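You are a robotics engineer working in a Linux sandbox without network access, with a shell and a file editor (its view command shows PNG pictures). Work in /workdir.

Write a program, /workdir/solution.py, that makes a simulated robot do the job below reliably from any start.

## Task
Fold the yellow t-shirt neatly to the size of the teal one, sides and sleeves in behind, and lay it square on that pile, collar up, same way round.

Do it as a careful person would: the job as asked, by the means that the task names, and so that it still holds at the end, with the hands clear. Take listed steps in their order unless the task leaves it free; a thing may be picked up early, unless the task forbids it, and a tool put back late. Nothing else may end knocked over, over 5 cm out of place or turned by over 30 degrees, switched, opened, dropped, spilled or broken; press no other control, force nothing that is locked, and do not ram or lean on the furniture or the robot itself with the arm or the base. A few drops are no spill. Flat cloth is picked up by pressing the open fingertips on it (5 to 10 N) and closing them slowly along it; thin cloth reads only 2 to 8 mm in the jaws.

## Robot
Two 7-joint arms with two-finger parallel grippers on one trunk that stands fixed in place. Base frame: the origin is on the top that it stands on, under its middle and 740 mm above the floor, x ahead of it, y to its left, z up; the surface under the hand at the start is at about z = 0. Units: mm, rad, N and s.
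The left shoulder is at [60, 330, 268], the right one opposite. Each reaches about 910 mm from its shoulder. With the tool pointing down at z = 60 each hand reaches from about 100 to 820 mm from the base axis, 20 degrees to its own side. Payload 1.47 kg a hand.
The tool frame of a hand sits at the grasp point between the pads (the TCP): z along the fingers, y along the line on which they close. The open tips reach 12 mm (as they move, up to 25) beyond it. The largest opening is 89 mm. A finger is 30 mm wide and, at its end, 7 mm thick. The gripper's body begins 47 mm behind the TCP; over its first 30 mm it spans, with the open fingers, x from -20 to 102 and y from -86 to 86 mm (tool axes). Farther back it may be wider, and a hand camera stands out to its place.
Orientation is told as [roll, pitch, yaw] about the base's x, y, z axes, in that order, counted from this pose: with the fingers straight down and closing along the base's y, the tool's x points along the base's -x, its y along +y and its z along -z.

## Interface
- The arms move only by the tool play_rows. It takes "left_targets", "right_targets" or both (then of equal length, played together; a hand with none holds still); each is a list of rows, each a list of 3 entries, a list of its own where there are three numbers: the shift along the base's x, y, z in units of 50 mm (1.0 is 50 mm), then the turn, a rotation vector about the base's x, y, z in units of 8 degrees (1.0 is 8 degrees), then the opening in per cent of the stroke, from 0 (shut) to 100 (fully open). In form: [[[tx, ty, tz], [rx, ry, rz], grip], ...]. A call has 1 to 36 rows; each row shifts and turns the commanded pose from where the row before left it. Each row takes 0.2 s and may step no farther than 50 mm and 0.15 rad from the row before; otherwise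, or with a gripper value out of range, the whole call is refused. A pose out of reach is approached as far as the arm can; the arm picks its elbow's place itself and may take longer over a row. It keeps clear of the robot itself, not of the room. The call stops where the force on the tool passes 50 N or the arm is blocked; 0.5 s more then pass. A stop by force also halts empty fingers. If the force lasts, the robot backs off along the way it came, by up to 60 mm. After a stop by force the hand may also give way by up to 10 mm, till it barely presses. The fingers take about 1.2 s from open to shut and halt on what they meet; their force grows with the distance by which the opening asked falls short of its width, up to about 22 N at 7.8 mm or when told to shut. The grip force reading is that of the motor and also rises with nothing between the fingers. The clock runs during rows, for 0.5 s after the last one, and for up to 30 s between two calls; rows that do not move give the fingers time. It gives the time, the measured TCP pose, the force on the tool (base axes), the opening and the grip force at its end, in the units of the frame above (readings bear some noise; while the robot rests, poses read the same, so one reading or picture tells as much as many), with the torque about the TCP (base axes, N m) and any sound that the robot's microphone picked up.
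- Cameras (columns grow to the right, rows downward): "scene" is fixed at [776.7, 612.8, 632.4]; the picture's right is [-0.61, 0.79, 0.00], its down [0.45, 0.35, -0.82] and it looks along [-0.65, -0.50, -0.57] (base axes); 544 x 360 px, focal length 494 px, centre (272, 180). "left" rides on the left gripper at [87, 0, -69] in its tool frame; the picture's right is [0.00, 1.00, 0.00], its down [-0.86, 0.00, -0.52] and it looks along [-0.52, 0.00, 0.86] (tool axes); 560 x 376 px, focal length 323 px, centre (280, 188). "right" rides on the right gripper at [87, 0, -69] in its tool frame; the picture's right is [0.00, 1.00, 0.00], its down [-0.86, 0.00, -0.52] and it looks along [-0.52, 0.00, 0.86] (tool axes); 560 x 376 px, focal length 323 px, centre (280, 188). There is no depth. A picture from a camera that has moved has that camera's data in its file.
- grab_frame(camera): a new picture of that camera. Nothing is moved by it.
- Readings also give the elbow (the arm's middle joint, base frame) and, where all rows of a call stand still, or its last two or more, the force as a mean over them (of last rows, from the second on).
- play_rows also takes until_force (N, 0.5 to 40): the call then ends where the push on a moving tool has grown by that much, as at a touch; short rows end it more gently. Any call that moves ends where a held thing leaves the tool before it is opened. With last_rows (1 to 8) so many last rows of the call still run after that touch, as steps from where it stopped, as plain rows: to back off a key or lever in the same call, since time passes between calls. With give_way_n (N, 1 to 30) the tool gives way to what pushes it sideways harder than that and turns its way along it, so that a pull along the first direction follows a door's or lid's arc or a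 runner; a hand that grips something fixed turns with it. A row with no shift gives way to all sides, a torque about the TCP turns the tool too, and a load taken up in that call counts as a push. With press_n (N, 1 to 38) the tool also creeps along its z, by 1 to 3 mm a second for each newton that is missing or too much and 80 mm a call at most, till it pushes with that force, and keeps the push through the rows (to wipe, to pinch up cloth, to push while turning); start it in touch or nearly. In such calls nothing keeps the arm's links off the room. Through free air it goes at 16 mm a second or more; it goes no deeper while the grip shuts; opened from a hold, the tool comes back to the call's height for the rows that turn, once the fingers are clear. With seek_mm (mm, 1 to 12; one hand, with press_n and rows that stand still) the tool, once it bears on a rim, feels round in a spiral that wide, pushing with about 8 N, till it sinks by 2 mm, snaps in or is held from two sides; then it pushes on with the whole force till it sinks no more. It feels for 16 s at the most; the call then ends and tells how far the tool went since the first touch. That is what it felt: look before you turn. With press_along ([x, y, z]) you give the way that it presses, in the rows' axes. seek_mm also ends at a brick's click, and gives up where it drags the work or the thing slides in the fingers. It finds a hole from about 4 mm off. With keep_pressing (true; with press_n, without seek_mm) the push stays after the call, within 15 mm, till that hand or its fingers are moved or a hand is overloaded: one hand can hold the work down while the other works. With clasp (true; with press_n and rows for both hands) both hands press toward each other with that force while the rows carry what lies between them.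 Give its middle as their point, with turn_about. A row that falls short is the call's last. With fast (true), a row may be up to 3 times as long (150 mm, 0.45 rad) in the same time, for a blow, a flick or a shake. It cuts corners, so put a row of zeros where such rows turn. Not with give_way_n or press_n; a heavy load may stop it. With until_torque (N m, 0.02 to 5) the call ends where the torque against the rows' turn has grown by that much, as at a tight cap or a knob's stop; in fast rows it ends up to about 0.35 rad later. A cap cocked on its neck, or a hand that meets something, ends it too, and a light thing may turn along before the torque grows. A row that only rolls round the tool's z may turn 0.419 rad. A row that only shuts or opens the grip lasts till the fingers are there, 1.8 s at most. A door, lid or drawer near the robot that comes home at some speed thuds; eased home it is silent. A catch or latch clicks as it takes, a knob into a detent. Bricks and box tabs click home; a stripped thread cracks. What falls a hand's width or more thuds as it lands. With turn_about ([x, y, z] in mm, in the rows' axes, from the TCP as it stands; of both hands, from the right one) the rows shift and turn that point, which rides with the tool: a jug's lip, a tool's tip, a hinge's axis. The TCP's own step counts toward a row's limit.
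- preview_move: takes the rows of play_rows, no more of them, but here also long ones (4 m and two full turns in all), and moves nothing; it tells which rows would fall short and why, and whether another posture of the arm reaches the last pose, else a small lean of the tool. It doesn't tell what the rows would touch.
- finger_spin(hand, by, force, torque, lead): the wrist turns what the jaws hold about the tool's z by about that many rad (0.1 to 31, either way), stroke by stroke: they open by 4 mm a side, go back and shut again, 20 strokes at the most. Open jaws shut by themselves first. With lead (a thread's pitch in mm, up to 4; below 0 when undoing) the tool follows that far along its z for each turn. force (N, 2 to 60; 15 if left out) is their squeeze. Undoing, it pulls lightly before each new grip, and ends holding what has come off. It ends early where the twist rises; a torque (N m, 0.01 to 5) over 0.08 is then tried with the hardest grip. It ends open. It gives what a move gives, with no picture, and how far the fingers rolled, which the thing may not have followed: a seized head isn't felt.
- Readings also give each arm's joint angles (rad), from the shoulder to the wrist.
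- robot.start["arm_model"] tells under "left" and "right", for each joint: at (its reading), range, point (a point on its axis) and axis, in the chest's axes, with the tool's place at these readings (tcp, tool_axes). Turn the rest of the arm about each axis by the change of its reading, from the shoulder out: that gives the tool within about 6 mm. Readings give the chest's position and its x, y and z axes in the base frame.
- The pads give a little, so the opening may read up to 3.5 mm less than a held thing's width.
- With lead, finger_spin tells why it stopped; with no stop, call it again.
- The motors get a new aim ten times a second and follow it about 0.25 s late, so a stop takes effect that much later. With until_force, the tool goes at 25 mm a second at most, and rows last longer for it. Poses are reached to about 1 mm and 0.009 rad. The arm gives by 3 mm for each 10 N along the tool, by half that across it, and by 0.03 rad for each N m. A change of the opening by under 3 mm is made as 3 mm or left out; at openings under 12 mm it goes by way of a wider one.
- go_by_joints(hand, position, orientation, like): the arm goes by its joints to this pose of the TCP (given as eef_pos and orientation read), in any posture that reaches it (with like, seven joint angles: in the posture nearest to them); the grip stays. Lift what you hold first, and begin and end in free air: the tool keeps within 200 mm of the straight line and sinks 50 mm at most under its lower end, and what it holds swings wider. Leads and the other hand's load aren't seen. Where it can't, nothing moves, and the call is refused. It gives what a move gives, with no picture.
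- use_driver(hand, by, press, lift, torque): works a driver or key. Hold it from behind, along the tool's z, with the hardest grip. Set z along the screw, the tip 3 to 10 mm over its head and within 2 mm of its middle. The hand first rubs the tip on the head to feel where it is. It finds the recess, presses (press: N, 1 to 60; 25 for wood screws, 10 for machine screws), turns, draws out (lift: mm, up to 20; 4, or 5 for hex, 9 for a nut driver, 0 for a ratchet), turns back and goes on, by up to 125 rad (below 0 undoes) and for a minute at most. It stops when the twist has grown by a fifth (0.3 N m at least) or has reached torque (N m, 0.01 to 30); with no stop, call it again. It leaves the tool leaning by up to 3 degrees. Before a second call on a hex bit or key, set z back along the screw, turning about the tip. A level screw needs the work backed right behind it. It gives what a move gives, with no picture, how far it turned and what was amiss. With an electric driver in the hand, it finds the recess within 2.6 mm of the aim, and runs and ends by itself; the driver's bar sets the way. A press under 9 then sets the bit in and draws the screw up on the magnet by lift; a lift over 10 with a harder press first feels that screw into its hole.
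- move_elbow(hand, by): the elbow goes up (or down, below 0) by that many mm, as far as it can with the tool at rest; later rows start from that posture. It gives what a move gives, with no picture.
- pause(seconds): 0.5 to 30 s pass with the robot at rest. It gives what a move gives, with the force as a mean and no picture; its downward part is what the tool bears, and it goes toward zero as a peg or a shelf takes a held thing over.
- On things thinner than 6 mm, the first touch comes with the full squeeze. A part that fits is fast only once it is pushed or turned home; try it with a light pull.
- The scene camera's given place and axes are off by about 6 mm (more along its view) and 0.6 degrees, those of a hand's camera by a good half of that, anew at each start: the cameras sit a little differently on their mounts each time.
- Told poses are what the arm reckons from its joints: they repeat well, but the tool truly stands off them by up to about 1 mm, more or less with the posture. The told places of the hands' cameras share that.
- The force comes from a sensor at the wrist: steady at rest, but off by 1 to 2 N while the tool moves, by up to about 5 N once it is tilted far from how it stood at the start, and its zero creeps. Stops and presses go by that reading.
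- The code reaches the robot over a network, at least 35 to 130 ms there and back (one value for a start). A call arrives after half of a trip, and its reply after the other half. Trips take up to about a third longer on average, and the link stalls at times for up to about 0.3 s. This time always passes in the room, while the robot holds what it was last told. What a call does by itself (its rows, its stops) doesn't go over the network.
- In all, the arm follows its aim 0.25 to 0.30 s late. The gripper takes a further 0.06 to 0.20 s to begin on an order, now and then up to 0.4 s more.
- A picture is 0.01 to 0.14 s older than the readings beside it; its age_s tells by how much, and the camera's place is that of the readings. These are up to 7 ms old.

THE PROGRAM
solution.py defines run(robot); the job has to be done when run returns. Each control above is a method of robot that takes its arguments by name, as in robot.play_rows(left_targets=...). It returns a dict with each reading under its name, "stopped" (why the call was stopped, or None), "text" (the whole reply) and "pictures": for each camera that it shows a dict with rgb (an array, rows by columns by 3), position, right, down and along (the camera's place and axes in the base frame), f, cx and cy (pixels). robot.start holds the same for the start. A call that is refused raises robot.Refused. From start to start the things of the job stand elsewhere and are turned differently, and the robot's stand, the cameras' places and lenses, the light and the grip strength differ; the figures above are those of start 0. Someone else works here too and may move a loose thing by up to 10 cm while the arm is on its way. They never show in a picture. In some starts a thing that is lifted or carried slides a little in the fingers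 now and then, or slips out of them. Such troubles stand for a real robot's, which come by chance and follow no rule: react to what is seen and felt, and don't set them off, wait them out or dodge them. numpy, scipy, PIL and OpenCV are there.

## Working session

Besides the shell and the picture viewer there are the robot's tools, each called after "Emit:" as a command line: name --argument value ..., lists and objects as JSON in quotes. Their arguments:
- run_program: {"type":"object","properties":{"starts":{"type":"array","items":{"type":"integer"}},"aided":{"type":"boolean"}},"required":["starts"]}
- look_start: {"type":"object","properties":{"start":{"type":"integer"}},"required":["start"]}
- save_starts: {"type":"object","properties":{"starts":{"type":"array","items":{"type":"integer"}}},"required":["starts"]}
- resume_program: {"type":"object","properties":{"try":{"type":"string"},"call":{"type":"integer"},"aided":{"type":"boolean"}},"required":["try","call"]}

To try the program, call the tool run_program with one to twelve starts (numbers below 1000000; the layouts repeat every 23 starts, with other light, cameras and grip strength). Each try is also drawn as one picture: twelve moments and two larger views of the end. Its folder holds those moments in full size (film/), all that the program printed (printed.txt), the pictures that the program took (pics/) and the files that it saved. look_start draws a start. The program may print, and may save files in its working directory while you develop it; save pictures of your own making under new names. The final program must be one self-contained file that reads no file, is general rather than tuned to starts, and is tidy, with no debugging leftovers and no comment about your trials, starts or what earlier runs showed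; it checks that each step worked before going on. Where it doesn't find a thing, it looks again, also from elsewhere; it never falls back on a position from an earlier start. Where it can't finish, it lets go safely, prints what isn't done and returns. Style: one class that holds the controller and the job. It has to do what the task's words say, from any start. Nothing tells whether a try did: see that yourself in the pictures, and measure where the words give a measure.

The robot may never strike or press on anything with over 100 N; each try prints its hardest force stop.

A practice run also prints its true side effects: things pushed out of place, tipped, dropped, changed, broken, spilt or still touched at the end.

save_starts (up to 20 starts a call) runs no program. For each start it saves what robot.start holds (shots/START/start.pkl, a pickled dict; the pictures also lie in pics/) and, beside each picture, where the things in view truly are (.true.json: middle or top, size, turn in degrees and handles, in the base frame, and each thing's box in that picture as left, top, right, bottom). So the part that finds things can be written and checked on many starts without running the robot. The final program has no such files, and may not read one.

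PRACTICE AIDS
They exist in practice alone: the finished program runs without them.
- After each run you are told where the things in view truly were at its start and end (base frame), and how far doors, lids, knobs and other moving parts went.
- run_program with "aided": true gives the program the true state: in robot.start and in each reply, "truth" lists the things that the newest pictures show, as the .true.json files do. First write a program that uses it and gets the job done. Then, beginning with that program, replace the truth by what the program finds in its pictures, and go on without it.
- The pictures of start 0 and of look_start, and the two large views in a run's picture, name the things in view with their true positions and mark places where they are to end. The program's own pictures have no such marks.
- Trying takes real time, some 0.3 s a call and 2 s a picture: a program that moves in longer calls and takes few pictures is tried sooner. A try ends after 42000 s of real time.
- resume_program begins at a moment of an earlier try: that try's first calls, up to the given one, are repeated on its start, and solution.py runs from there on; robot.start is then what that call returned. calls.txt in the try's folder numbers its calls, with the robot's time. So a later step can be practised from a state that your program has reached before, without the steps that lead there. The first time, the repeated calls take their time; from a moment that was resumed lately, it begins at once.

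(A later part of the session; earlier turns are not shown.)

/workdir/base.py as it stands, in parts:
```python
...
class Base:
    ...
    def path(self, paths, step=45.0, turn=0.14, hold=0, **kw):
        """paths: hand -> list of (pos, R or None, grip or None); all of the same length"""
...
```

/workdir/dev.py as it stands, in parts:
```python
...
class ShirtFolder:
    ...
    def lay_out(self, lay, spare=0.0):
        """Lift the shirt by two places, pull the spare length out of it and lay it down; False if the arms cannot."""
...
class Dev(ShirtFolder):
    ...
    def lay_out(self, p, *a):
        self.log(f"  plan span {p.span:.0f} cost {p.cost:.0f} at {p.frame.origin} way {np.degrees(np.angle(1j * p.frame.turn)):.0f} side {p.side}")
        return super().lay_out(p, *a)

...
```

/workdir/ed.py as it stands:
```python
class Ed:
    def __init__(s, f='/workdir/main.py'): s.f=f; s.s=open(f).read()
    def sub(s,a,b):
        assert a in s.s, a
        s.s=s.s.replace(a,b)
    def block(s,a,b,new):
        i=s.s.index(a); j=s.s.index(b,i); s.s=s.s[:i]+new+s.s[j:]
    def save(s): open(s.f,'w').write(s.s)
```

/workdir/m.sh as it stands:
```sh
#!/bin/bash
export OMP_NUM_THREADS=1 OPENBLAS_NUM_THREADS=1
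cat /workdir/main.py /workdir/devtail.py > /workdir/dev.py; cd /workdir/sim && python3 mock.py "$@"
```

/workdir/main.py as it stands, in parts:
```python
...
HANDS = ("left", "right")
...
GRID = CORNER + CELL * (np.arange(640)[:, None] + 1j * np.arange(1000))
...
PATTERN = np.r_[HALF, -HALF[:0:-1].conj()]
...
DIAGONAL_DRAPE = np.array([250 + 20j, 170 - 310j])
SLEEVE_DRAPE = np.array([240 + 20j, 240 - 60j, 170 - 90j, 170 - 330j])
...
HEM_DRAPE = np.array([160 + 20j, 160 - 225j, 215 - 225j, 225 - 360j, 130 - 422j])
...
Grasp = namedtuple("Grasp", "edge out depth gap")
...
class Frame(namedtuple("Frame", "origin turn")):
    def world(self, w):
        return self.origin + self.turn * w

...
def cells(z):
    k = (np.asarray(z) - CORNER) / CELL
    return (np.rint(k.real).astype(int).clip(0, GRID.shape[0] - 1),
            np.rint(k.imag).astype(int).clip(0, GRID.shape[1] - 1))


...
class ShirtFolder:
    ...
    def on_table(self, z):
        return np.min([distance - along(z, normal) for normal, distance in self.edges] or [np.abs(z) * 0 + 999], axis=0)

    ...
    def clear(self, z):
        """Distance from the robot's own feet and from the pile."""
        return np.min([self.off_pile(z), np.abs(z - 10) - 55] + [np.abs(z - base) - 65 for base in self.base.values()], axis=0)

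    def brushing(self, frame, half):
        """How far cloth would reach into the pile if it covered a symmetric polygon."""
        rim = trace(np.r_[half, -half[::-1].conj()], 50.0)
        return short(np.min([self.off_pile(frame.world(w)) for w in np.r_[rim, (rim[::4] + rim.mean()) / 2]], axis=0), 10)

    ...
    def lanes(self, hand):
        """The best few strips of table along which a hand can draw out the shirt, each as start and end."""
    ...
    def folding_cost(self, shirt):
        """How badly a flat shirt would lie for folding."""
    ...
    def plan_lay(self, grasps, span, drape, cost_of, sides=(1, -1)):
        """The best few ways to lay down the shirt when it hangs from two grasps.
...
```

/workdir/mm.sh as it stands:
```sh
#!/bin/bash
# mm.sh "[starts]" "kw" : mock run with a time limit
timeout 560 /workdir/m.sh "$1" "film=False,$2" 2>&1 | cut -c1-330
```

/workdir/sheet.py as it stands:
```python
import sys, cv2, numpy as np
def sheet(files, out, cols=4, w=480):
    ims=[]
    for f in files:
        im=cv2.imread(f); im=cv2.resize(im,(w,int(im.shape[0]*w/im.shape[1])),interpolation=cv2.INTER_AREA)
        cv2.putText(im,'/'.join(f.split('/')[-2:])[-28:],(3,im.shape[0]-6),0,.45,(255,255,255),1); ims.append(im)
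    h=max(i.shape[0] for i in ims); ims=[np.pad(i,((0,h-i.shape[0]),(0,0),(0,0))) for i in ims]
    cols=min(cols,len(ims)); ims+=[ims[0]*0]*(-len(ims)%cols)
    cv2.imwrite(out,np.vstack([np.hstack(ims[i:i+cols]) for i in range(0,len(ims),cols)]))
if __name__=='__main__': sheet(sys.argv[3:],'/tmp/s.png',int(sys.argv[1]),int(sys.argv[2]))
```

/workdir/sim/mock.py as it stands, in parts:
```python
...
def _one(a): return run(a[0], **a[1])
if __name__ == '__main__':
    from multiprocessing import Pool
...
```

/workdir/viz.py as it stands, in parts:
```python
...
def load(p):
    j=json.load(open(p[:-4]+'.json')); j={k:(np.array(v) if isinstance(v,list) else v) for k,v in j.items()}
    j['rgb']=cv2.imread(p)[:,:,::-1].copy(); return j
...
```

View /tmp/s.png

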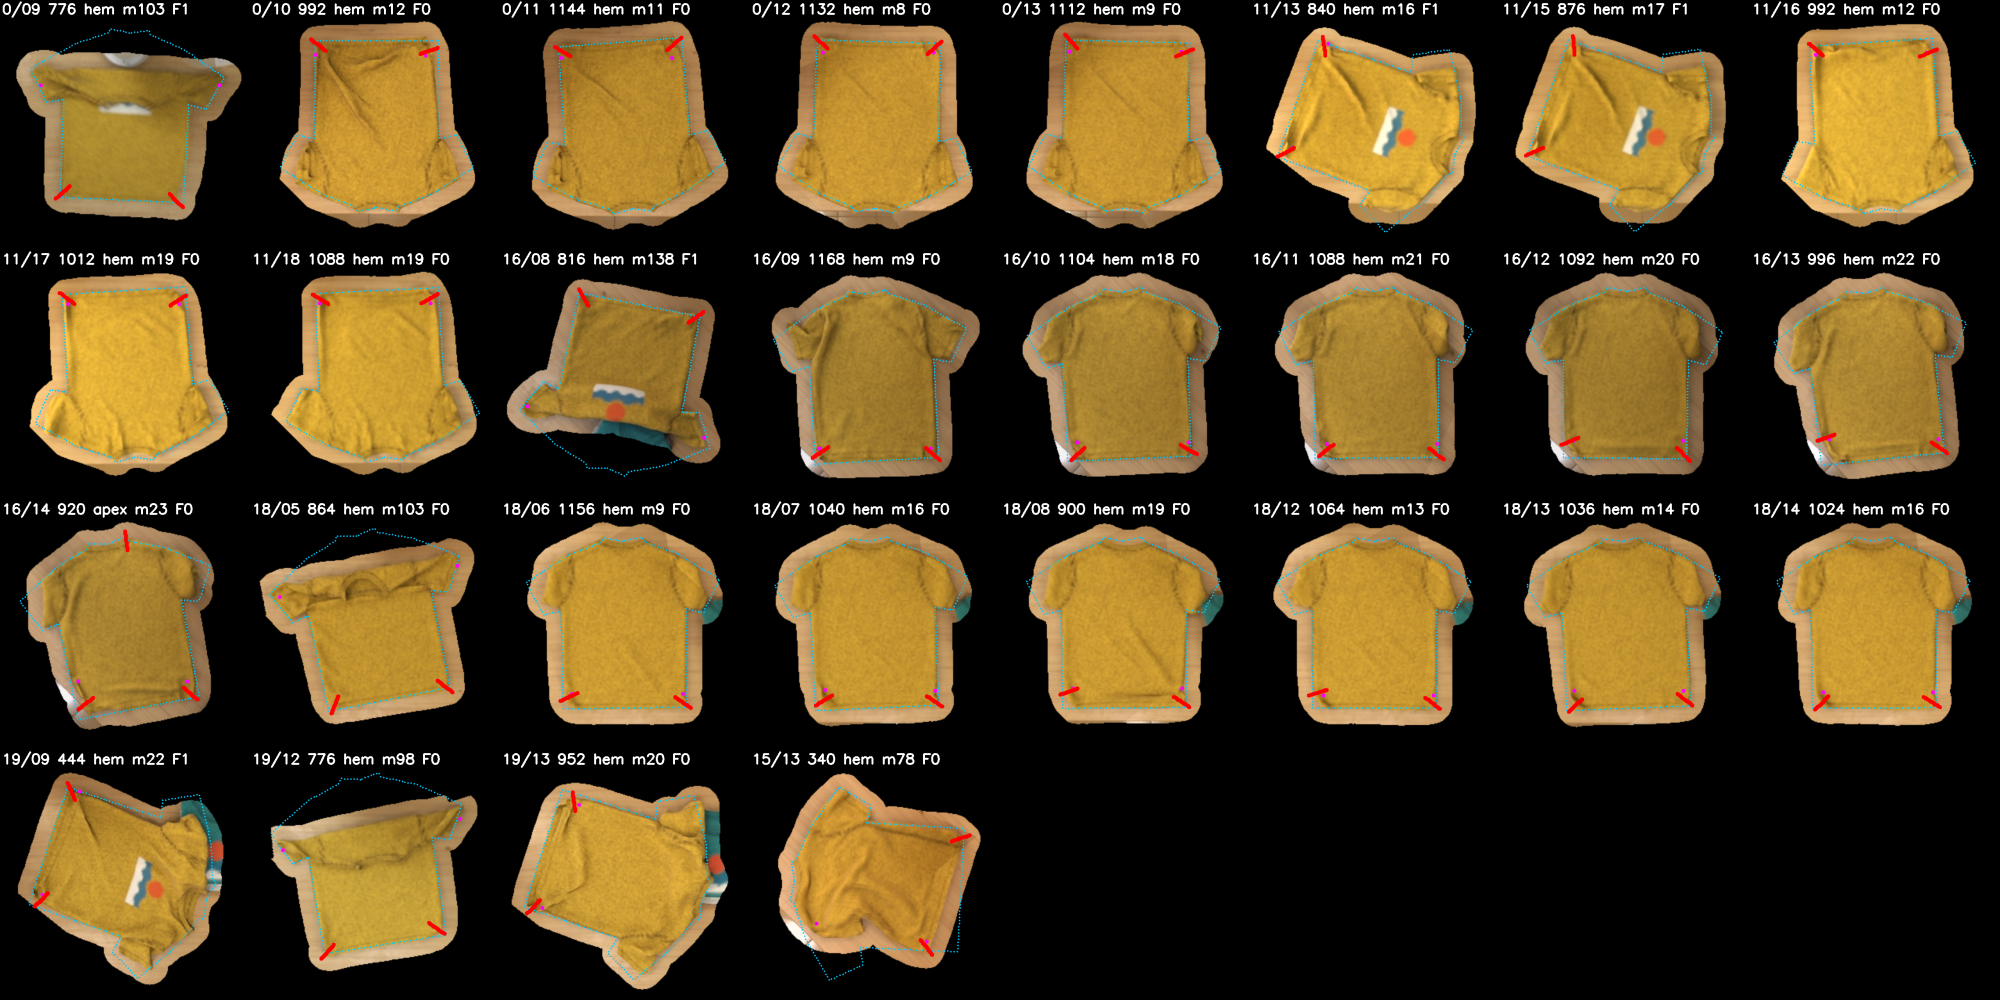

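```bash
cd /tmp/mock; for s in 20 18; do grep -E "^NOTE|plan span" start$s/log.txt | cut -c1-150 | head -70; done; cd /workdir; python3 sheet.py 8 240 $(ls /tmp/mock/start20/note*.png | head -24) $(ls /tmp/mock/start18/note*.png | head -24)
```

```text
NOTE 1 spread score=-1720.0 hems=[0.0, 0.0] sleeves=[0.0, 0.0] front=0.0 misfit=inf ends=[] at (824-63j) 173
NOTE 2 drawn score=411.45 ends=[(635.51+217.48j), (459.98-154.66j)]
NOTE 3 drawn score=492.87 ends=[(656.67-185.81j), (250.85+93.9j)]
  plan span 463 cost 4 at (345-225j) way -140 side 1
NOTE 4 spread score=380.0 hems=[0.0, 1.0] sleeves=[0.0, 0.0] front=0.0 misfit=162.3 ends=[(208.8-62.7j), (481.2-387.2j)] at (38-254j) 18
  plan span 365 cost 4 at (270-225j) way -160 side 1
NOTE 5 spread score=428.0 hems=[1.0, 1.0] sleeves=[1.0, 0.0] front=0.0 misfit=128.93 ends=[(213.5-69.6j), (326.6-380.4j)] at (82-392j) 50
  plan span 282 cost 53 at (660-30j) way 10 side -1
NOTE 6 spread score=1532.0 hems=[1.0, 1.0] sleeves=[1.0, 1.0] front=1.0 misfit=3.4 ends=[(635.5+108.9j), (684.5-169j)] at (251-98j) 10
  plan span 282 cost 12 at (300-45j) way 180 side 1
NOTE 7 spread score=1480.0 hems=[1.0, 1.0] sleeves=[1.0, 1.0] front=0.0 misfit=4.55 ends=[(300+96.1j), (300-186.1j)] at (711-42j) -180
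NOTE 8 fold folds=[1.0] misfit=8.0 box=[335.69, 435.47] at (709-42j) 180
NOTE 9 fold folds=[1.0, -1.0] misfit=29.3 box=[201.11, 438.42] at (708-34j) -179
NOTE 10 fold folds=[1.0, -1.0, 0.0] misfit=57.81 box=[312.17, 242.7] at (212-48j) 2
NOTE 11 spread score=-1368.0 hems=[0.0, 0.0] sleeves=[0.0, 0.0] front=0.0 misfit=inf ends=[] at (18-55j) 2
NOTE 12 drawn score=466.99 ends=[(622.56+224.17j), (347.46-153.2j)]
  plan span 437 cost 5 at (600-90j) way -0 side -1
NOTE 13 spread score=276.0 hems=[0.0, 0.0] sleeves=[0.0, 0.0] front=0.0 misfit=inf ends=[(600+108.9j), (599.9-288.9j)] at (528-5j) -32
  plan span 334 cost 6 at (315-75j) way 180 side 1
NOTE 14 spread score=504.0 hems=[1.0, 1.0] sleeves=[1.0, 0.0] front=1.0 misfit=101.21 ends=[(315+100j), (315-250j)] at (284-306j) 75
  plan span 282 cost 17 at (300-45j) way 180 side 1
NOTE 15 hitch the held thing left the left tool 
NOTE 16 drawn score=503.81 ends=[(661.4-169.53j), (207.76+49.63j)]
  plan span 474 cost 5 at (360-225j) way -140 side 1
NOTE 17 spread score=812.0 hems=[0.0, 1.0] sleeves=[1.0, 1.0] front=0.0 misfit=149.84 ends=[(220.4-58.6j), (499.6-391.4j)] at (449+22j) -101
  plan span 441 cost 8 at (285-195j) way -160 side 1
NOTE 18 spread score=892.0 hems=[1.0, 1.0] sleeves=[1.0, 1.0] front=1.0 misfit=72.2 ends=[(216.3-6.2j), (353.8-383.8j)] at (178-227j) 21
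  plan span 282 cost 12 at (300-45j) way 180 side 1
NOTE 19 spread score=1488.0 hems=[1.0, 1.0] sleeves=[1.0, 1.0] front=0.0 misfit=4.62 ends=[(300+96.1j), (300-186.1j)] at (712-37j) -179
NOTE 20 fold folds=[1.0] misfit=7.61 box=[346.59, 432.65] at (712-34j) 180
NOTE 21 fold folds=[1.0, -1.0] misfit=27.56 box=[206.67, 431.82] at (711-27j) 179
NOTE 22 fold folds=[1.0, -1.0, 0.0] misfit=68.27 box=[316.58, 242.1] at (221-24j) -2
NOTE 23 spread score=-1364.0 hems=[0.0, 0.0] sleeves=[0.0, 0.0] front=0.0 misfit=inf ends=[] at (25-31j) -1
NOTE 24 drawn score=461.13 ends=[(640.31-174.92j), (223.33+22j)]
NOTE 25 drawn score=490.98 ends=[(645.49+233.52j), (296.67-112j)]
  plan span 461 cost 5 at (600-90j) way -0 side -1
NOTE 26 spread score=324.0 hems=[0.0, 0.0] sleeves=[0.0, 0.0] front=0.0 misfit=inf ends=[(600+120.9j), (600-300.9j)] at (902-255j) 159
  plan span 339 cost 6 at (315-75j) way 180 side 1
NOTE 27 spread score=544.0 hems=[1.0, 1.0] sleeves=[0.0, 1.0] front=0.0 misfit=109.73 ends=[(315+83.1j), (315-233j)] at (96-23j) -20
  plan span 282 cost 53 at (660-30j) way 10 side -1
NOTE 28 spread score=1520.0 hems=[1.0, 1.0] sleeves=[1.0, 1.0] front=1.0 misfit=3.86 ends=[(635.5+108.9j), (684.5-169j)] at (253-99j) 10
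  plan span 282 cost 12 at (300-45j) way 180 side 1
NOTE 29 spread score=1504.0 hems=[1.0, 1.0] sleeves=[1.0, 1.0] front=0.0 misfit=4.42 ends=[(300+96.1j), (300-186.1j)] at (708-36j) -179
NOTE 30 fold folds=[1.0] misfit=7.87 box=[335.3, 436.22] at (706-36j) -179
NOTE 31 fold folds=[1.0, -1.0] misfit=15.23 box=[193.99, 439.38] at (705-38j) 180
NOTE 32 fold folds=[1.0, -1.0, 0.0] misfit=50.39 box=[294.75, 289.74] at (243+13j) -35
NOTE 33 spread score=-1624.0 hems=[0.0, 0.0] sleeves=[0.0, 0.0] front=0.0 misfit=inf ends=[] at (17-38j) 0
NOTE 34 drawn score=285.7 ends=[(640.64+215.04j), (429.94+22.09j)]
NOTE 35 hitch the force on the left tool passed 50 N 
NOTE 1 spread score=-1140.0 hems=[0.0, 0.0] sleeves=[0.0, 0.0] front=0.0 misfit=inf ends=[] at (684-189j) 72
NOTE 2 drawn score=416.26 ends=[(703.33+40.73j), (287.33+26j)]
NOTE 3 drawn score=499.94 ends=[(677.47+34.4j), (179.33-8j)]
  plan span 470 cost 10 at (300-165j) way -170 side 1
NOTE 4 spread score=732.0 hems=[0.0, 1.0] sleeves=[1.0, 1.0] front=0.0 misfit=211.29 ends=[(262.6+47.1j), (337.4-377.1j)] at (434+27j) -120
  plan span 393 cost 6 at (270-240j) way -160 side 1
NOTE 5 spread score=224.0 hems=[0.0, 0.0] sleeves=[0.0, 0.0] front=0.0 misfit=inf ends=[(208.5-70.9j), (331.6-409j)] at (165-241j) 15
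  plan span 394 cost 7 at (270-240j) way -160 side 1
NOTE 6 spread score=708.0 hems=[0.0, 1.0] sleeves=[1.0, 1.0] front=0.0 misfit=140.36 ends=[(206-64.1j), (334.1-415.9j)] at (343-21j) -101
  plan span 356 cost 8 at (285-240j) way -160 side 1
NOTE 7 spread score=80.0 hems=[0.0, 0.0] sleeves=[0.0, 0.0] front=0.0 misfit=inf ends=[(228.9-85.8j), (341.1-394.1j)] at (200-187j) -104
  plan span 339 cost 9 at (285-240j) way -160 side 1
NOTE 8 spread score=692.0 hems=[0.0, 1.0] sleeves=[1.0, 1.0] front=0.0 misfit=140.97 ends=[(224.3-73.1j), (345.7-406.9j)] at (445-41j) -112
  plan span 396 cost 7 at (270-240j) way -160 side 1
NOTE 9 spread score=232.0 hems=[0.0, 0.0] sleeves=[0.0, 0.0] front=0.0 misfit=inf ends=[(209-72.5j), (330.99-407.52j)] at (206-512j) 74
  plan span 440 cost 7 at (270-255j) way -160 side 1
NOTE 10 spread score=476.0 hems=[0.0, 1.0] sleeves=[0.0, 1.0] front=0.0 misfit=147.25 ends=[(201.3-66.2j), (338.69-443.72j)] at (319-53j) -106
NOTE 11 drawn score=442.17 ends=[(648-171.62j), (258.7+38.04j)]
NOTE 12 drawn score=444.44 ends=[(703.02+44.47j), (274.67-74j)]
  plan span 414 cost 9 at (300-165j) way -170 side 1
NOTE 13 hitch the force on the left tool passed 50 N 
NOTE 14 spread score=340.0 hems=[1.0, 1.0] sleeves=[0.0, 1.0] front=0.0 misfit=135.35 ends=[(267+22.3j), (333-352.3j)] at (74+15j) -40
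  plan span 282 cost 68 at (675-90j) way 10 side -1
NOTE 15 hitch the held thing left the left tool 
NOTE 16 drawn score=469.13 ends=[(631.51-185.46j), (329.62+173.62j)]
  plan span 439 cost 4 at (330-210j) way -150 side 1
NOTE 17 spread score=288.0 hems=[0.0, 0.0] sleeves=[0.0, 0.0] front=0.0 misfit=inf ends=[(230.1-36.9j), (430-383.1j)] at (212-488j) 63
  plan span 381 cost 5 at (285-240j) way -170 side 1
NOTE 18 spread score=756.0 hems=[0.0, 1.0] sleeves=[0.0, 1.0] front=1.0 misfit=88.85 ends=[(254.1-64.2j), (316-415.8j)] at (218-32j) -69
  plan span 401 cost 6 at (285-225j) way -170 side 1
NOTE 19 spread score=752.0 hems=[0.0, 0.0] sleeves=[1.0, 1.0] front=0.0 misfit=171.66 ends=[(253.6-46.8j), (316.4-403.2j)] at (483-71j) -125
  plan span 448 cost 7 at (285-195j) way -170 side 1
NOTE 20 spread score=92.0 hems=[0.0, 0.0] sleeves=[0.0, 0.0] front=0.0 misfit=inf ends=[(249.5+6.1j), (320.5-396.1j)] at (221-240j) 131
  plan span 416 cost 6 at (270-255j) way -160 side 1
NOTE 21 spread score=700.0 hems=[0.0, 1.0] sleeves=[1.0, 1.0] front=0.0 misfit=157.93 ends=[(198.88-59.49j), (341.2-450.5j)] at (412-78j) -121
  plan span 426 cost 7 at (270-255j) way -160 side 1
NOTE 22 spread score=152.0 hems=[0.0, 0.0] sleeves=[0.0, 0.0] front=0.0 misfit=inf ends=[(202.4-69.1j), (337.8-440.9j)] at (316-507j) 121
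  plan span 364 cost 6 at (270-240j) way -160 side 1
NOTE 23 hitch the fingers caught no cloth 
NOTE 24 spread score=-1996.0 hems=[0.0, 0.0] sleeves=[0.0, 0.0] front=0.0 misfit=inf ends=[] at (65-110j) -29
NOTE 25 drawn score=485.55 ends=[(644.31-161.9j), (236.6+101.79j)]
  plan span 456 cost 5 at (330-210j) way -150 side 1
NOTE 26 spread score=256.0 hems=[0.0, 0.0] sleeves=[0.0, 0.0] front=0.0 misfit=inf ends=[(226-29.7j), (434-390.2j)] at (-18-244j) 13
  plan span 383 cost 5 at (285-240j) way -170 side 1
NOTE 27 spread score=416.0 hems=[1.0, 1.0] sleeves=[1.0, 0.0] front=0.0 misfit=130.78 ends=[(254.7-68.3j), (315.3-411.7j)] at (62-352j) 35
  plan span 282 cost 67 at (675-90j) way 10 side -1
NOTE 28 spread score=1516.0 hems=[1.0, 1.0] sleeves=[1.0, 1.0] front=1.0 misfit=3.97 ends=[(650.4+49j), (699.5-228.9j)] at (267-168j) 10
  plan span 282 cost 37 at (270-75j) way 170 side 1
NOTE 29 hitch blocked: right: stretched or joint at its end [0.59, -0.48, 0.03, 3.16, 0.03, 0.46, -1.59] short by 3 mm 
NOTE 30 spread score=1504.0 hems=[1.0, 1.0] sleeves=[1.0, 1.0] front=0.0 misfit=4.64 ends=[(294.5+63.9j), (245.5-214j)] at (669-148j) 171
  plan span 453 cost 5 at (285-195j) way -170 side 1
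  plan span 453 cost 6 at (255-270j) way -170 side 1
  plan span 453 cost 9 at (615-210j) way 10 side -1
  plan span 453 cost 9 at (315-135j) way 180 side 1
  plan span 453 cost 9 at (660-165j) way -0 side -1
  plan span 453 cost 13 at (615-270j) way -0 side -1
  plan span 282 cost 36 at (270-75j) way 170 side 1
  plan span 282 cost 39 at (285-135j) way 180 side 1
  plan span 282 cost 57 at (300-195j) way -170 side 1
  plan span 443 cost 6 at (270-255j) way -160 side 1
NOTE 31 spread score=404.0 hems=[1.0, 1.0] sleeves=[1.0, 0.0] front=0.0 misfit=90.97 ends=[(201-65.4j), (339.11-444.48j)] at (263-495j) 82
  plan span 282 cost 42 at (270-75j) way 170 side 1
NOTE 32 hitch the held thing left the left tool 
NOTE 33 drawn score=444.17 ends=[(664.17-150.56j), (275.98+65.31j)]
NOTE 34 drawn score=467.84 ends=[(690+31.73j), (222.67+10j)]
  plan span 438 cost 10 at (300-165j) way -170 side 1
NOTE 35 spread score=196.0 hems=[0.0, 0.0] sleeves=[0.0, 0.0] front=0.0 misfit=inf ends=[(265.4+31.4j), (334.6-361.3j)] at (35+193j) -63
  plan span 292 cost 7 at (285-225j) way -160 side 1
NOTE 36 hitch the force on the left tool passed 50 N 
```

View /tmp/s.png

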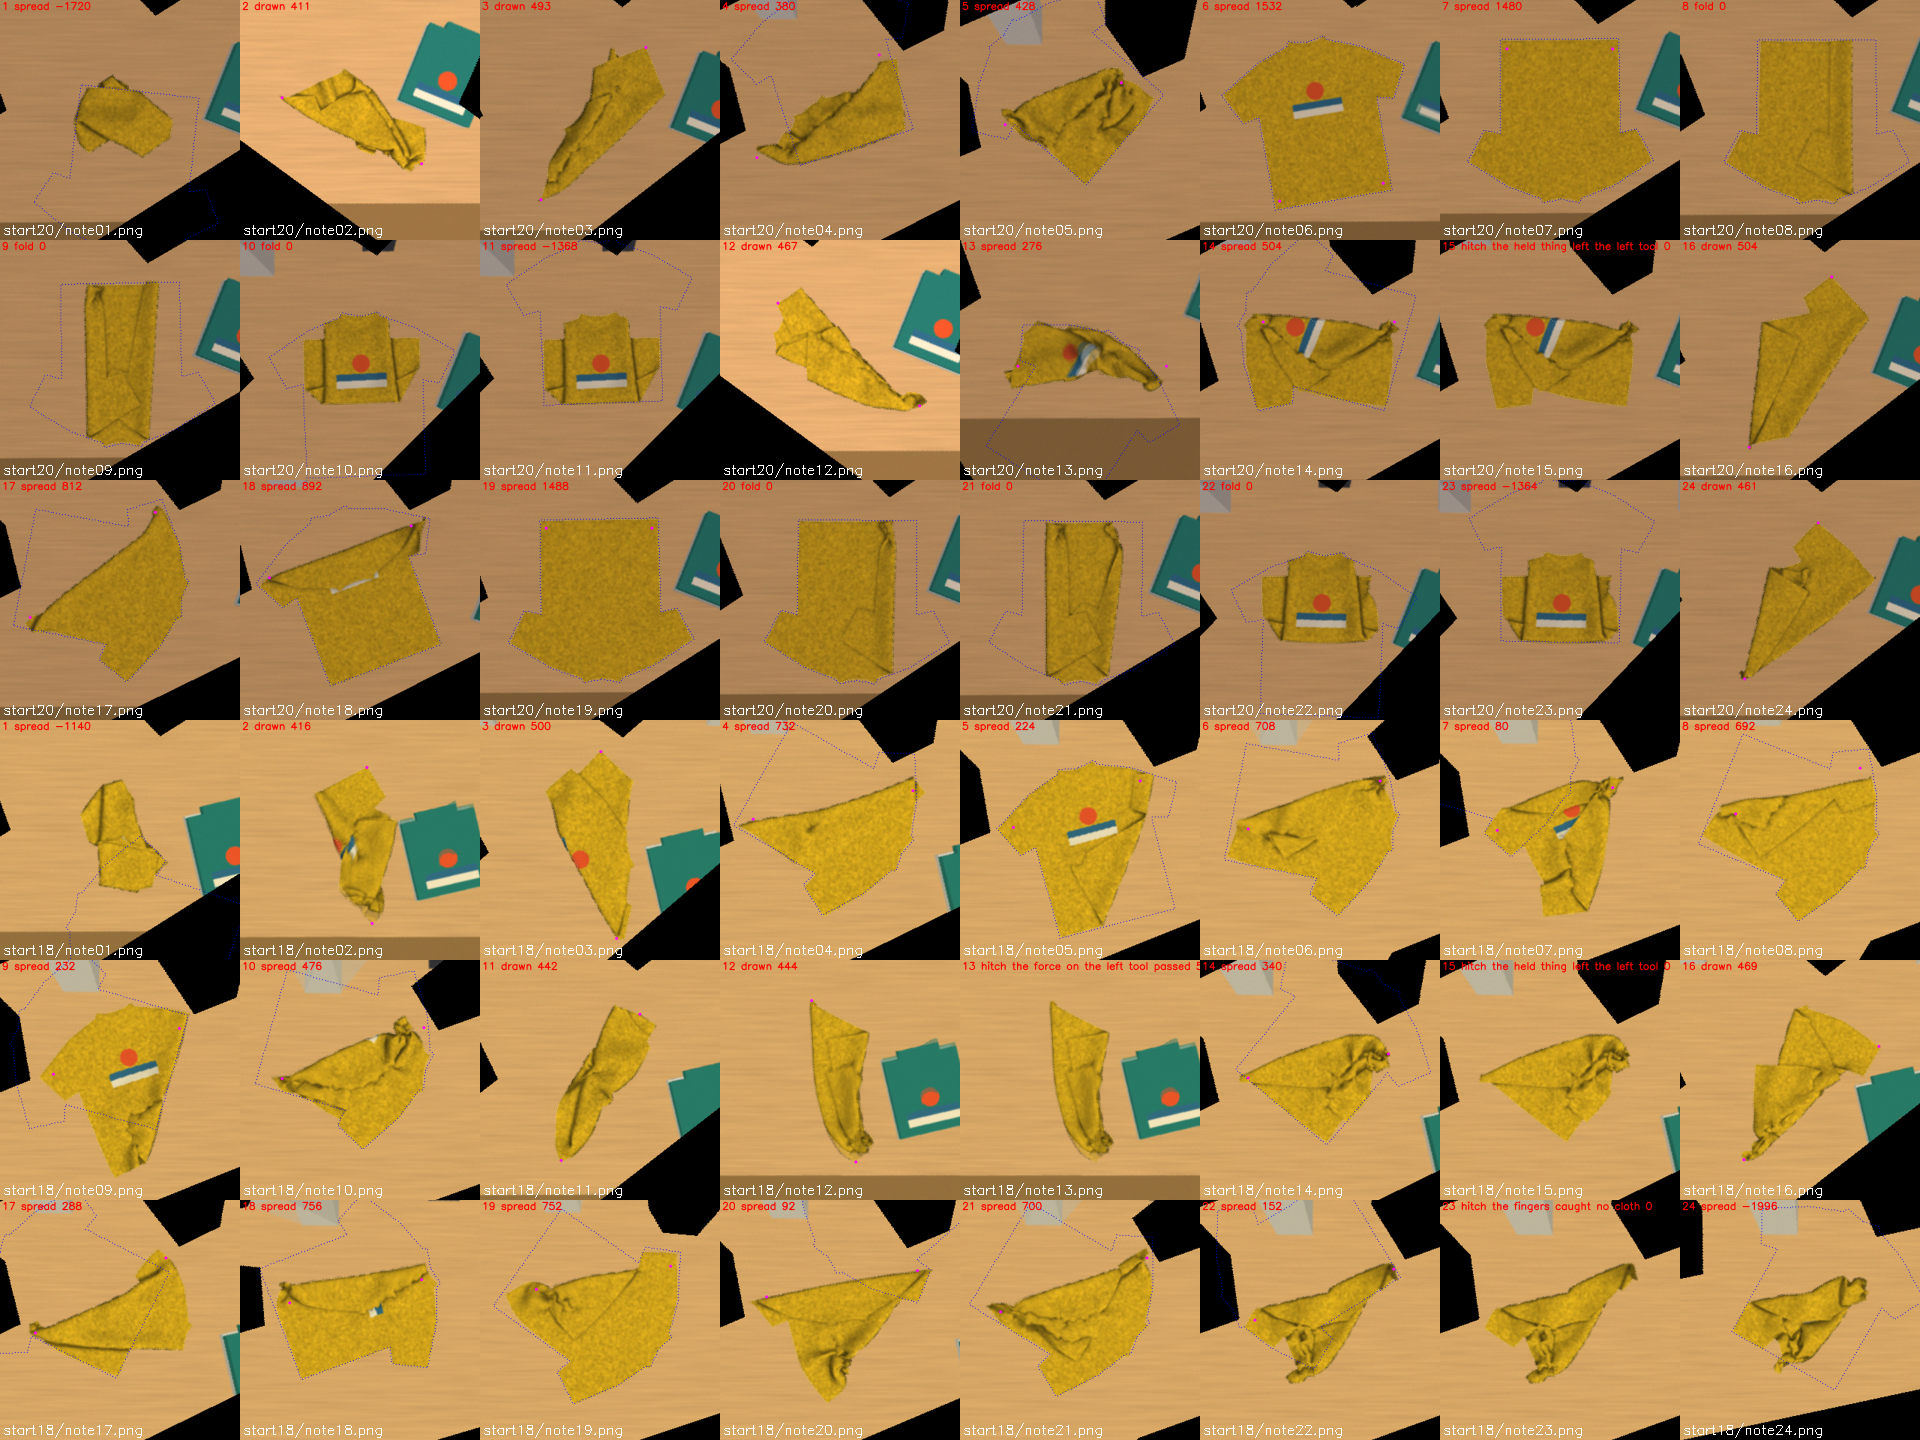

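```bash
cd /workdir; cat runs/008_start*/log.txt | grep "pinch n=7" | grep -oE "[LR]\[[-0-9]+, [-0-9]+, [0-9]+\]" | grep -oE "[0-9]+\]" | sort -n | uniq -c | tr '\n' ' '; cat > t_room.py <<'E'
import pickle, numpy as np, cv2, sys, time
sys.path.insert(0,'sim')
import re
LAY=eval(re.search(r'LAY = (\[.*?\])\n',open('sim/mock.py').read(),re.S)[1])
exec(open('main.py').read())
def job(L):
    class R: start = pickle.load(open(f'shots/{L}/start.pkl','rb'))
    j=ShirtFolder(R()); l=LAY[L]; n=np.exp(1j*np.radians(l[0])); th=(1650,820) if L==4 else (820,1650)
    j.edges=[(n,l[1]),(1j*n,l[2]),(-n,th[0]-l[1]),(-1j*n,th[1]-l[2])]
    j.pile=Frame(complex(*l[5:7]),-np.exp(1j*np.radians(l[7]))); j.size=189+229j
    return j
if __name__=='__main__':
  ims=[]
  for L in eval(sys.argv[1]):
    j=job(L); t=time.time()
    G={'left':Grasp(400+100j,1j,34,50),'right':Grasp(400-200j,-1j,34,50)}
    d=j.plan_lay(G,450,DIAGONAL_DRAPE,j.triangle_cost)[0]; s=j.plan_lay(G,440,SLEEVE_DRAPE,j.hem_cost)[0]
    fc=lambda lay: j.folding_cost(Frame(lay.world(1j*HEM_DRAPE[-1].imag),lay.turn))
    h=[j.plan_lay(G,282,HEM_DRAPE,fc,[k])[0] for k in (1,-1)]
    print(L,*(f'{p.cost:.0f}/{j.brushing(p.frame,p.drape):.0f}' for p in [d,s]+h),f'{time.time()-t:.1f}s')
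    im=np.where(j.on_table(GRID)[...,None]>0,np.uint8([200,170,120]),np.uint8([60,60,60])); im[j.clear(GRID)<0]=(0,120,120)
    im=np.ascontiguousarray(im)
    def poly(z,c): r,k=cells(z); cv2.polylines(im,[np.c_[k,r].astype(np.int32)],True,c,3)
    for p,c in ((d,(0,0,255)),(s,(255,255,255))): poly(p.frame.world(np.r_[p.drape,-p.drape[::-1].conj()]),c)
    for p,c in zip(h,((255,255,0),(255,0,0))): poly(p.frame.world(PATTERN-422j),c)
    for hh in HANDS: poly(j.lanes(hh)[0],(255,0,255))
    im=im[40:560,150:850].copy(); cv2.putText(im,f'{L} '+' '.join(f'{p.cost:.0f}' for p in [d,s]+h),(5,45),0,1.6,(0,0,0),4); ims.append(im)
  import viz; viz.sheet(ims,6,'/tmp/s.png',(330,245))
E
python3 t_room.py "range(23)"
```

```text
      1 24]      22 26]      79 27]      74 28]      52 29]      25 30]       5 31]       3 32]       1 33]       1 37]       1 41]       1 70]       1 73] 0 10/0 20/0 65/0 120/0 0.5s
1 20/0 28/0 214/0 289/0 0.3s
2 63/0 64/0 92/0 161/0 0.5s
3 50/0 52/0 80/0 149/0 0.5s
4 0/0 2/0 31/0 16/0 0.6s
5 55/4 64/0 167/0 304/12 0.4s
6 28/0 47/0 378/0 489/0 0.4s
7 178/43 182/0 465/0 830/79 0.4s
8 47/0 68/0 259/0 275/0 0.4s
9 31/0 24/0 99/0 266/6 0.6s
10 2/0 4/0 37/0 36/0 0.6s
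11 11/0 21/0 84/0 149/0 0.6s
12 220/0 228/0 433/0 685/5 0.4s
13 2/0 6/0 45/0 36/0 0.7s
14 0/0 3/0 7/0 11/0 0.7s
15 3/0 7/0 75/0 84/0 0.5s
16 6/0 12/0 79/0 68/0 0.6s
17 30/0 79/2 235/7 380/0 0.5s
18 3/0 4/0 36/0 63/0 0.6s
19 3/0 4/0 23/0 72/0 0.5s
20 2/0 3/0 8/0 49/0 0.5s
21 13/0 24/0 80/0 221/4 0.4s
22 28/0 46/0 364/0 484/0 0.4s
```

View /tmp/s.png

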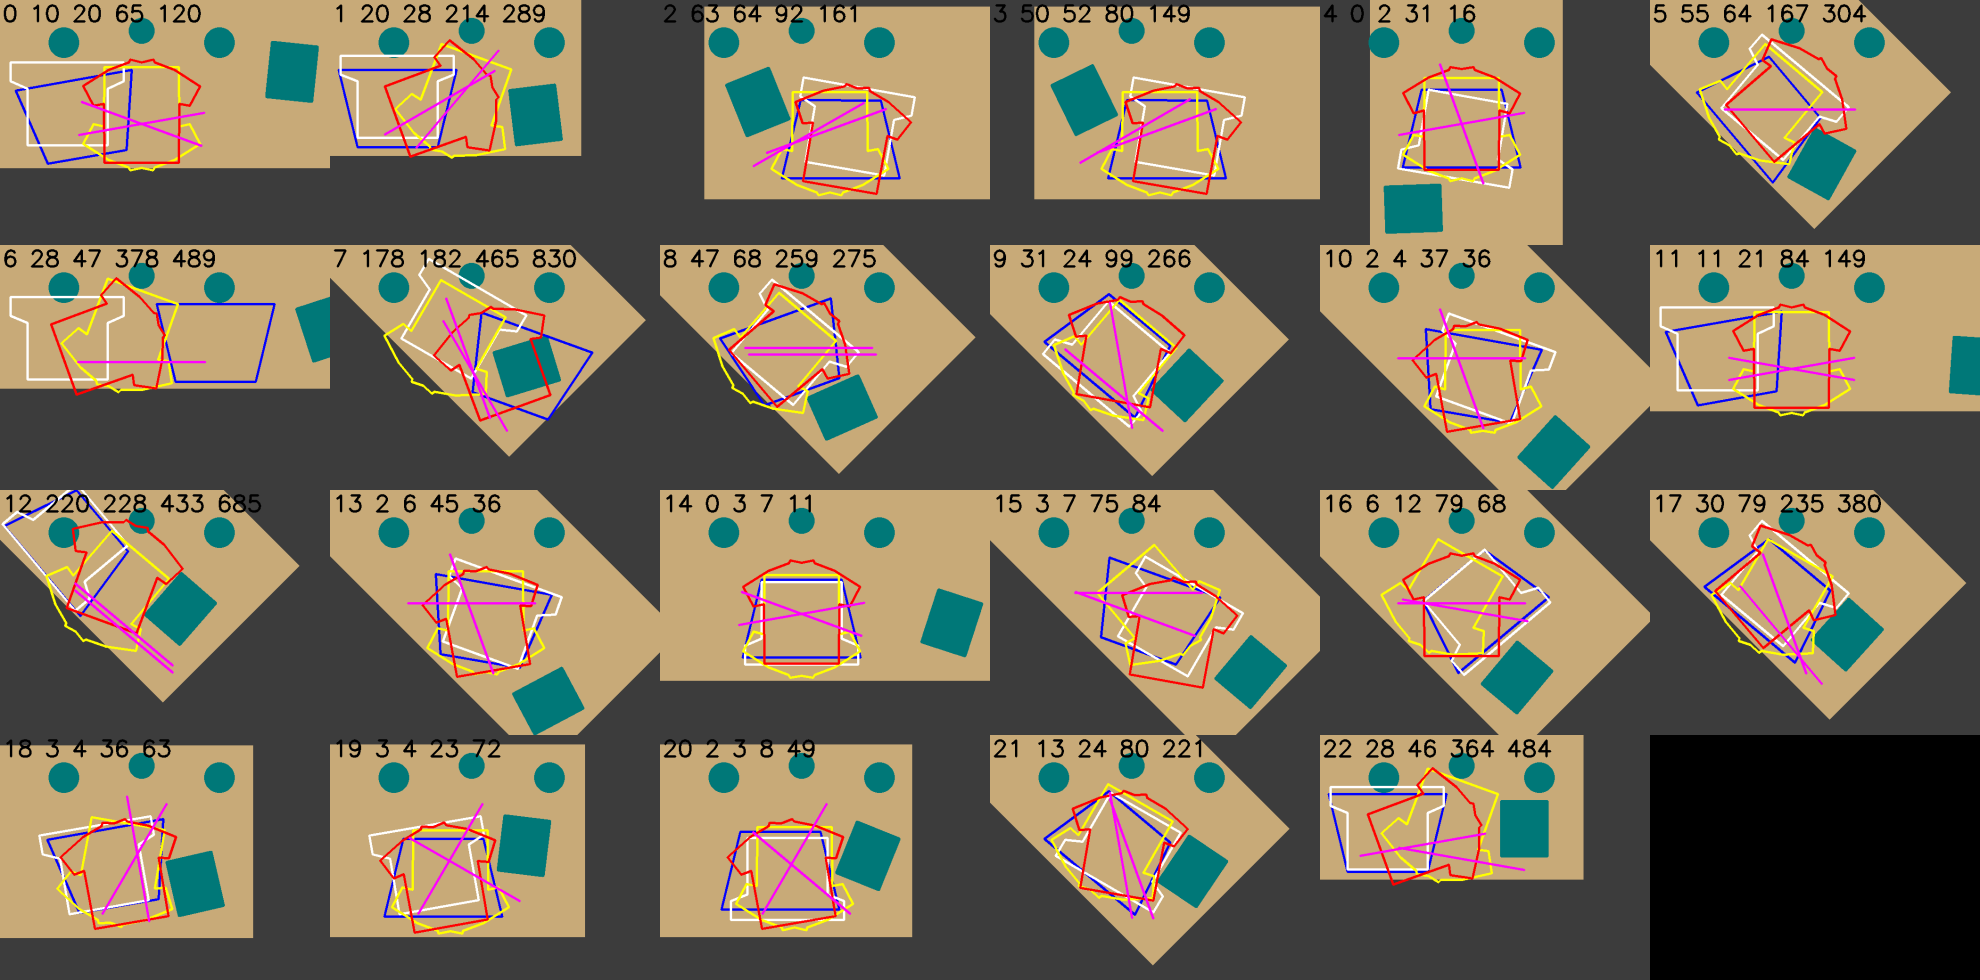

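```bash
cd /workdir; python3 - <<'E'
from ed import Ed
e=Ed()
e.sub('''        return any(self.lay_out(lay, 40.0) for lay in sorted(lays, key=lambda lay: lay.cost)[:6])''','''        return any(self.lay_out(lay, 40.0) for lay in sorted(lays, key=lambda lay: lay.cost + 0.2 * lay.span)[:6])''')
e.sub("    HALF_END = -1\n","    HALF_END = 1\n")
e.sub("    STACK = (2, 1)\n","    STACK = (1,)\n")
e.save()
E
./mm.sh "[20,0,13,14,10,16]" "flat=(400,-10,180,-1),env={'VARIANT':{'all':{'MISFIT':150,'STEPS':7}}}"; for s in 20 0 13 14 10 16; do grep -E "^NOTE|carry \(|Error|Trace" /tmp/mock/start$s/log.txt | cut -c1-140; done
```

```text
0 L0 FAIL t=151 act=46 prev=27 wall=25 {'edges': [-7.0, 48.0, -12.0, -32.0], 'neck': [38, 6], 'top': 85, 'red': 1716, 'fill': 0.79} | The yellow shirt lies folded on the pile. | []
20 L20 FAIL t=186 act=51 prev=31 wall=27 {'edges': [-50.0, 41.0, -18.0, 33.0], 'neck': [13, 19], 'top': 73, 'red': 0, 'fill': 0.71} | The yellow shirt lies folded on the pile. | []
14 L14 FAIL t=149 act=38 prev=27 wall=22 {'edges': [-30.0, -6.0, -13.0, 35.0], 'neck': [-6, 12], 'top': 87, 'red': 0, 'fill': 0.62} | The yellow shirt lies folded on the pile. | []
13 L13 FAIL t=149 act=44 prev=27 wall=26 {'edges': [-53.0, 57.0, -40.0, -71.0], 'neck': [43, -21], 'top': 73, 'red': 1755, 'fill': 0.81} | The yellow shirt lies folded on the pile. | []
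10 L10 FAIL t=149 act=38 prev=27 wall=21 {'edges': [-18.0, 71.0, -20.0, 10.0], 'neck': [47, 37], 'top': 88, 'red': 0, 'fill': 0.73} | The yellow shirt lies folded on the pile. | []
16 L16 FAIL t=148 act=39 prev=27 wall=23 {'edges': [-47.0, 58.0, -55.0, -61.0], 'neck': [34, -42], 'top': 72, 'red': 1785, 'fill': 0.81} | The yellow shirt lies folded on the pile. | []
NOTE 1 spread score=1428.0 hems=[1.0, 1.0] sleeves=[1.0, 1.0] front=0.0 misfit=3.56 ends=[] at (619-6j) -180
NOTE 2 spread score=1376.0 hems=[1.0, 1.0] sleeves=[1.0, 1.0] front=0.0 misfit=4.67 ends=[(300+96.1j), (300-186.1j)] at (713-48j) 180
NOTE 3 fold folds=[1.0] misfit=13.86 box=[316.23, 436.87] at (712-47j) 180
NOTE 4 fold folds=[1.0, -1.0] misfit=25.15 box=[203.9, 435.15] at (711-38j) -179
NOTE 5 fold folds=[1.0, -1.0, 0.0] misfit=23.54 box=[225.06, 223.63] at (716-37j) -179
  carry (42.0, -1, 1, True) True
NOTE 6 pile low=[-22.83, -6.91] high=[28.62, 12.29] at (394+280j) -22
NOTE 1 spread score=1396.0 hems=[1.0, 1.0] sleeves=[1.0, 1.0] front=0.0 misfit=1.98 ends=[] at (613-8j) -180
NOTE 2 fold folds=[1.0] misfit=8.17 box=[336.77, 434.44] at (613-9j) 180
NOTE 3 fold folds=[1.0, -1.0] misfit=11.92 box=[188.51, 438.22] at (611-13j) 179
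NOTE 4 fold folds=[1.0, -1.0, 0.0] misfit=10.97 box=[213.32, 216.99] at (626-19j) 178
  carry (42.0, -1, 1, True) True
NOTE 5 pile low=[-31.93, -4.34] high=[3.84, -41.44] at (187+637j) -6
NOTE 1 spread score=1504.0 hems=[1.0, 1.0] sleeves=[1.0, 0.0] front=0.0 misfit=3.23 ends=[] at (615-8j) 180
NOTE 2 fold folds=[1.0] misfit=7.92 box=[336.46, 440.23] at (614-7j) 180
NOTE 3 fold folds=[1.0, -1.0] misfit=12.45 box=[180.45, 440.04] at (612-8j) 180
NOTE 4 fold folds=[1.0, -1.0, 0.0] misfit=18.65 box=[202.7, 230.86] at (617-27j) 175
  carry (42.0, -1, 1, True) True
NOTE 5 pile low=[-41.64, -14.04] high=[32.27, -65.07] at (774+331j) -62
NOTE 1 spread score=1548.0 hems=[1.0, 1.0] sleeves=[1.0, 1.0] front=0.0 misfit=3.26 ends=[] at (619-9j) 179
NOTE 2 fold folds=[1.0] misfit=7.41 box=[333.61, 439.46] at (618-10j) 179
NOTE 3 fold folds=[1.0, -1.0] misfit=11.77 box=[187.31, 438.77] at (617-14j) 179
NOTE 4 fold folds=[1.0, -1.0, 0.0] misfit=34.43 box=[234.71, 230.96] at (624-19j) 176
  carry (42.0, -1, 1, True) True
NOTE 5 pile low=[13.85, -2.82] high=[19.96, 13.47] at (440+636j) -17
NOTE 1 spread score=1492.0 hems=[1.0, 1.0] sleeves=[1.0, 0.0] front=0.0 misfit=3.85 ends=[] at (619-4j) -180
NOTE 2 fold folds=[1.0] misfit=7.94 box=[331.38, 440.78] at (617-1j) -179
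NOTE 3 fold folds=[1.0, -1.0] misfit=12.64 box=[198.02, 439.24] at (616-4j) -180
NOTE 4 fold folds=[1.0, -1.0, 0.0] misfit=41.34 box=[244.76, 227.22] at (627-1j) -177
  carry (42.0, -1, 1, True) True
NOTE 5 pile low=[-43.78, -5.22] high=[8.41, -6.28] at (757+392j) -42
NOTE 1 spread score=1524.0 hems=[1.0, 1.0] sleeves=[1.0, 0.0] front=0.0 misfit=4.57 ends=[] at (616-9j) 180
NOTE 2 fold folds=[1.0] misfit=7.81 box=[336.41, 438.79] at (614-10j) 180
NOTE 3 fold folds=[1.0, -1.0] misfit=13.15 box=[197.21, 439.79] at (613-15j) 179
NOTE 4 fold folds=[1.0, -1.0, 0.0] misfit=15.47 box=[216.1, 229.29] at (615-18j) 179
  carry (42.0, -1, 1, True) True
NOTE 5 pile low=[-37.7, -26.18] high=[29.43, -71.27] at (673+235j) -40
```

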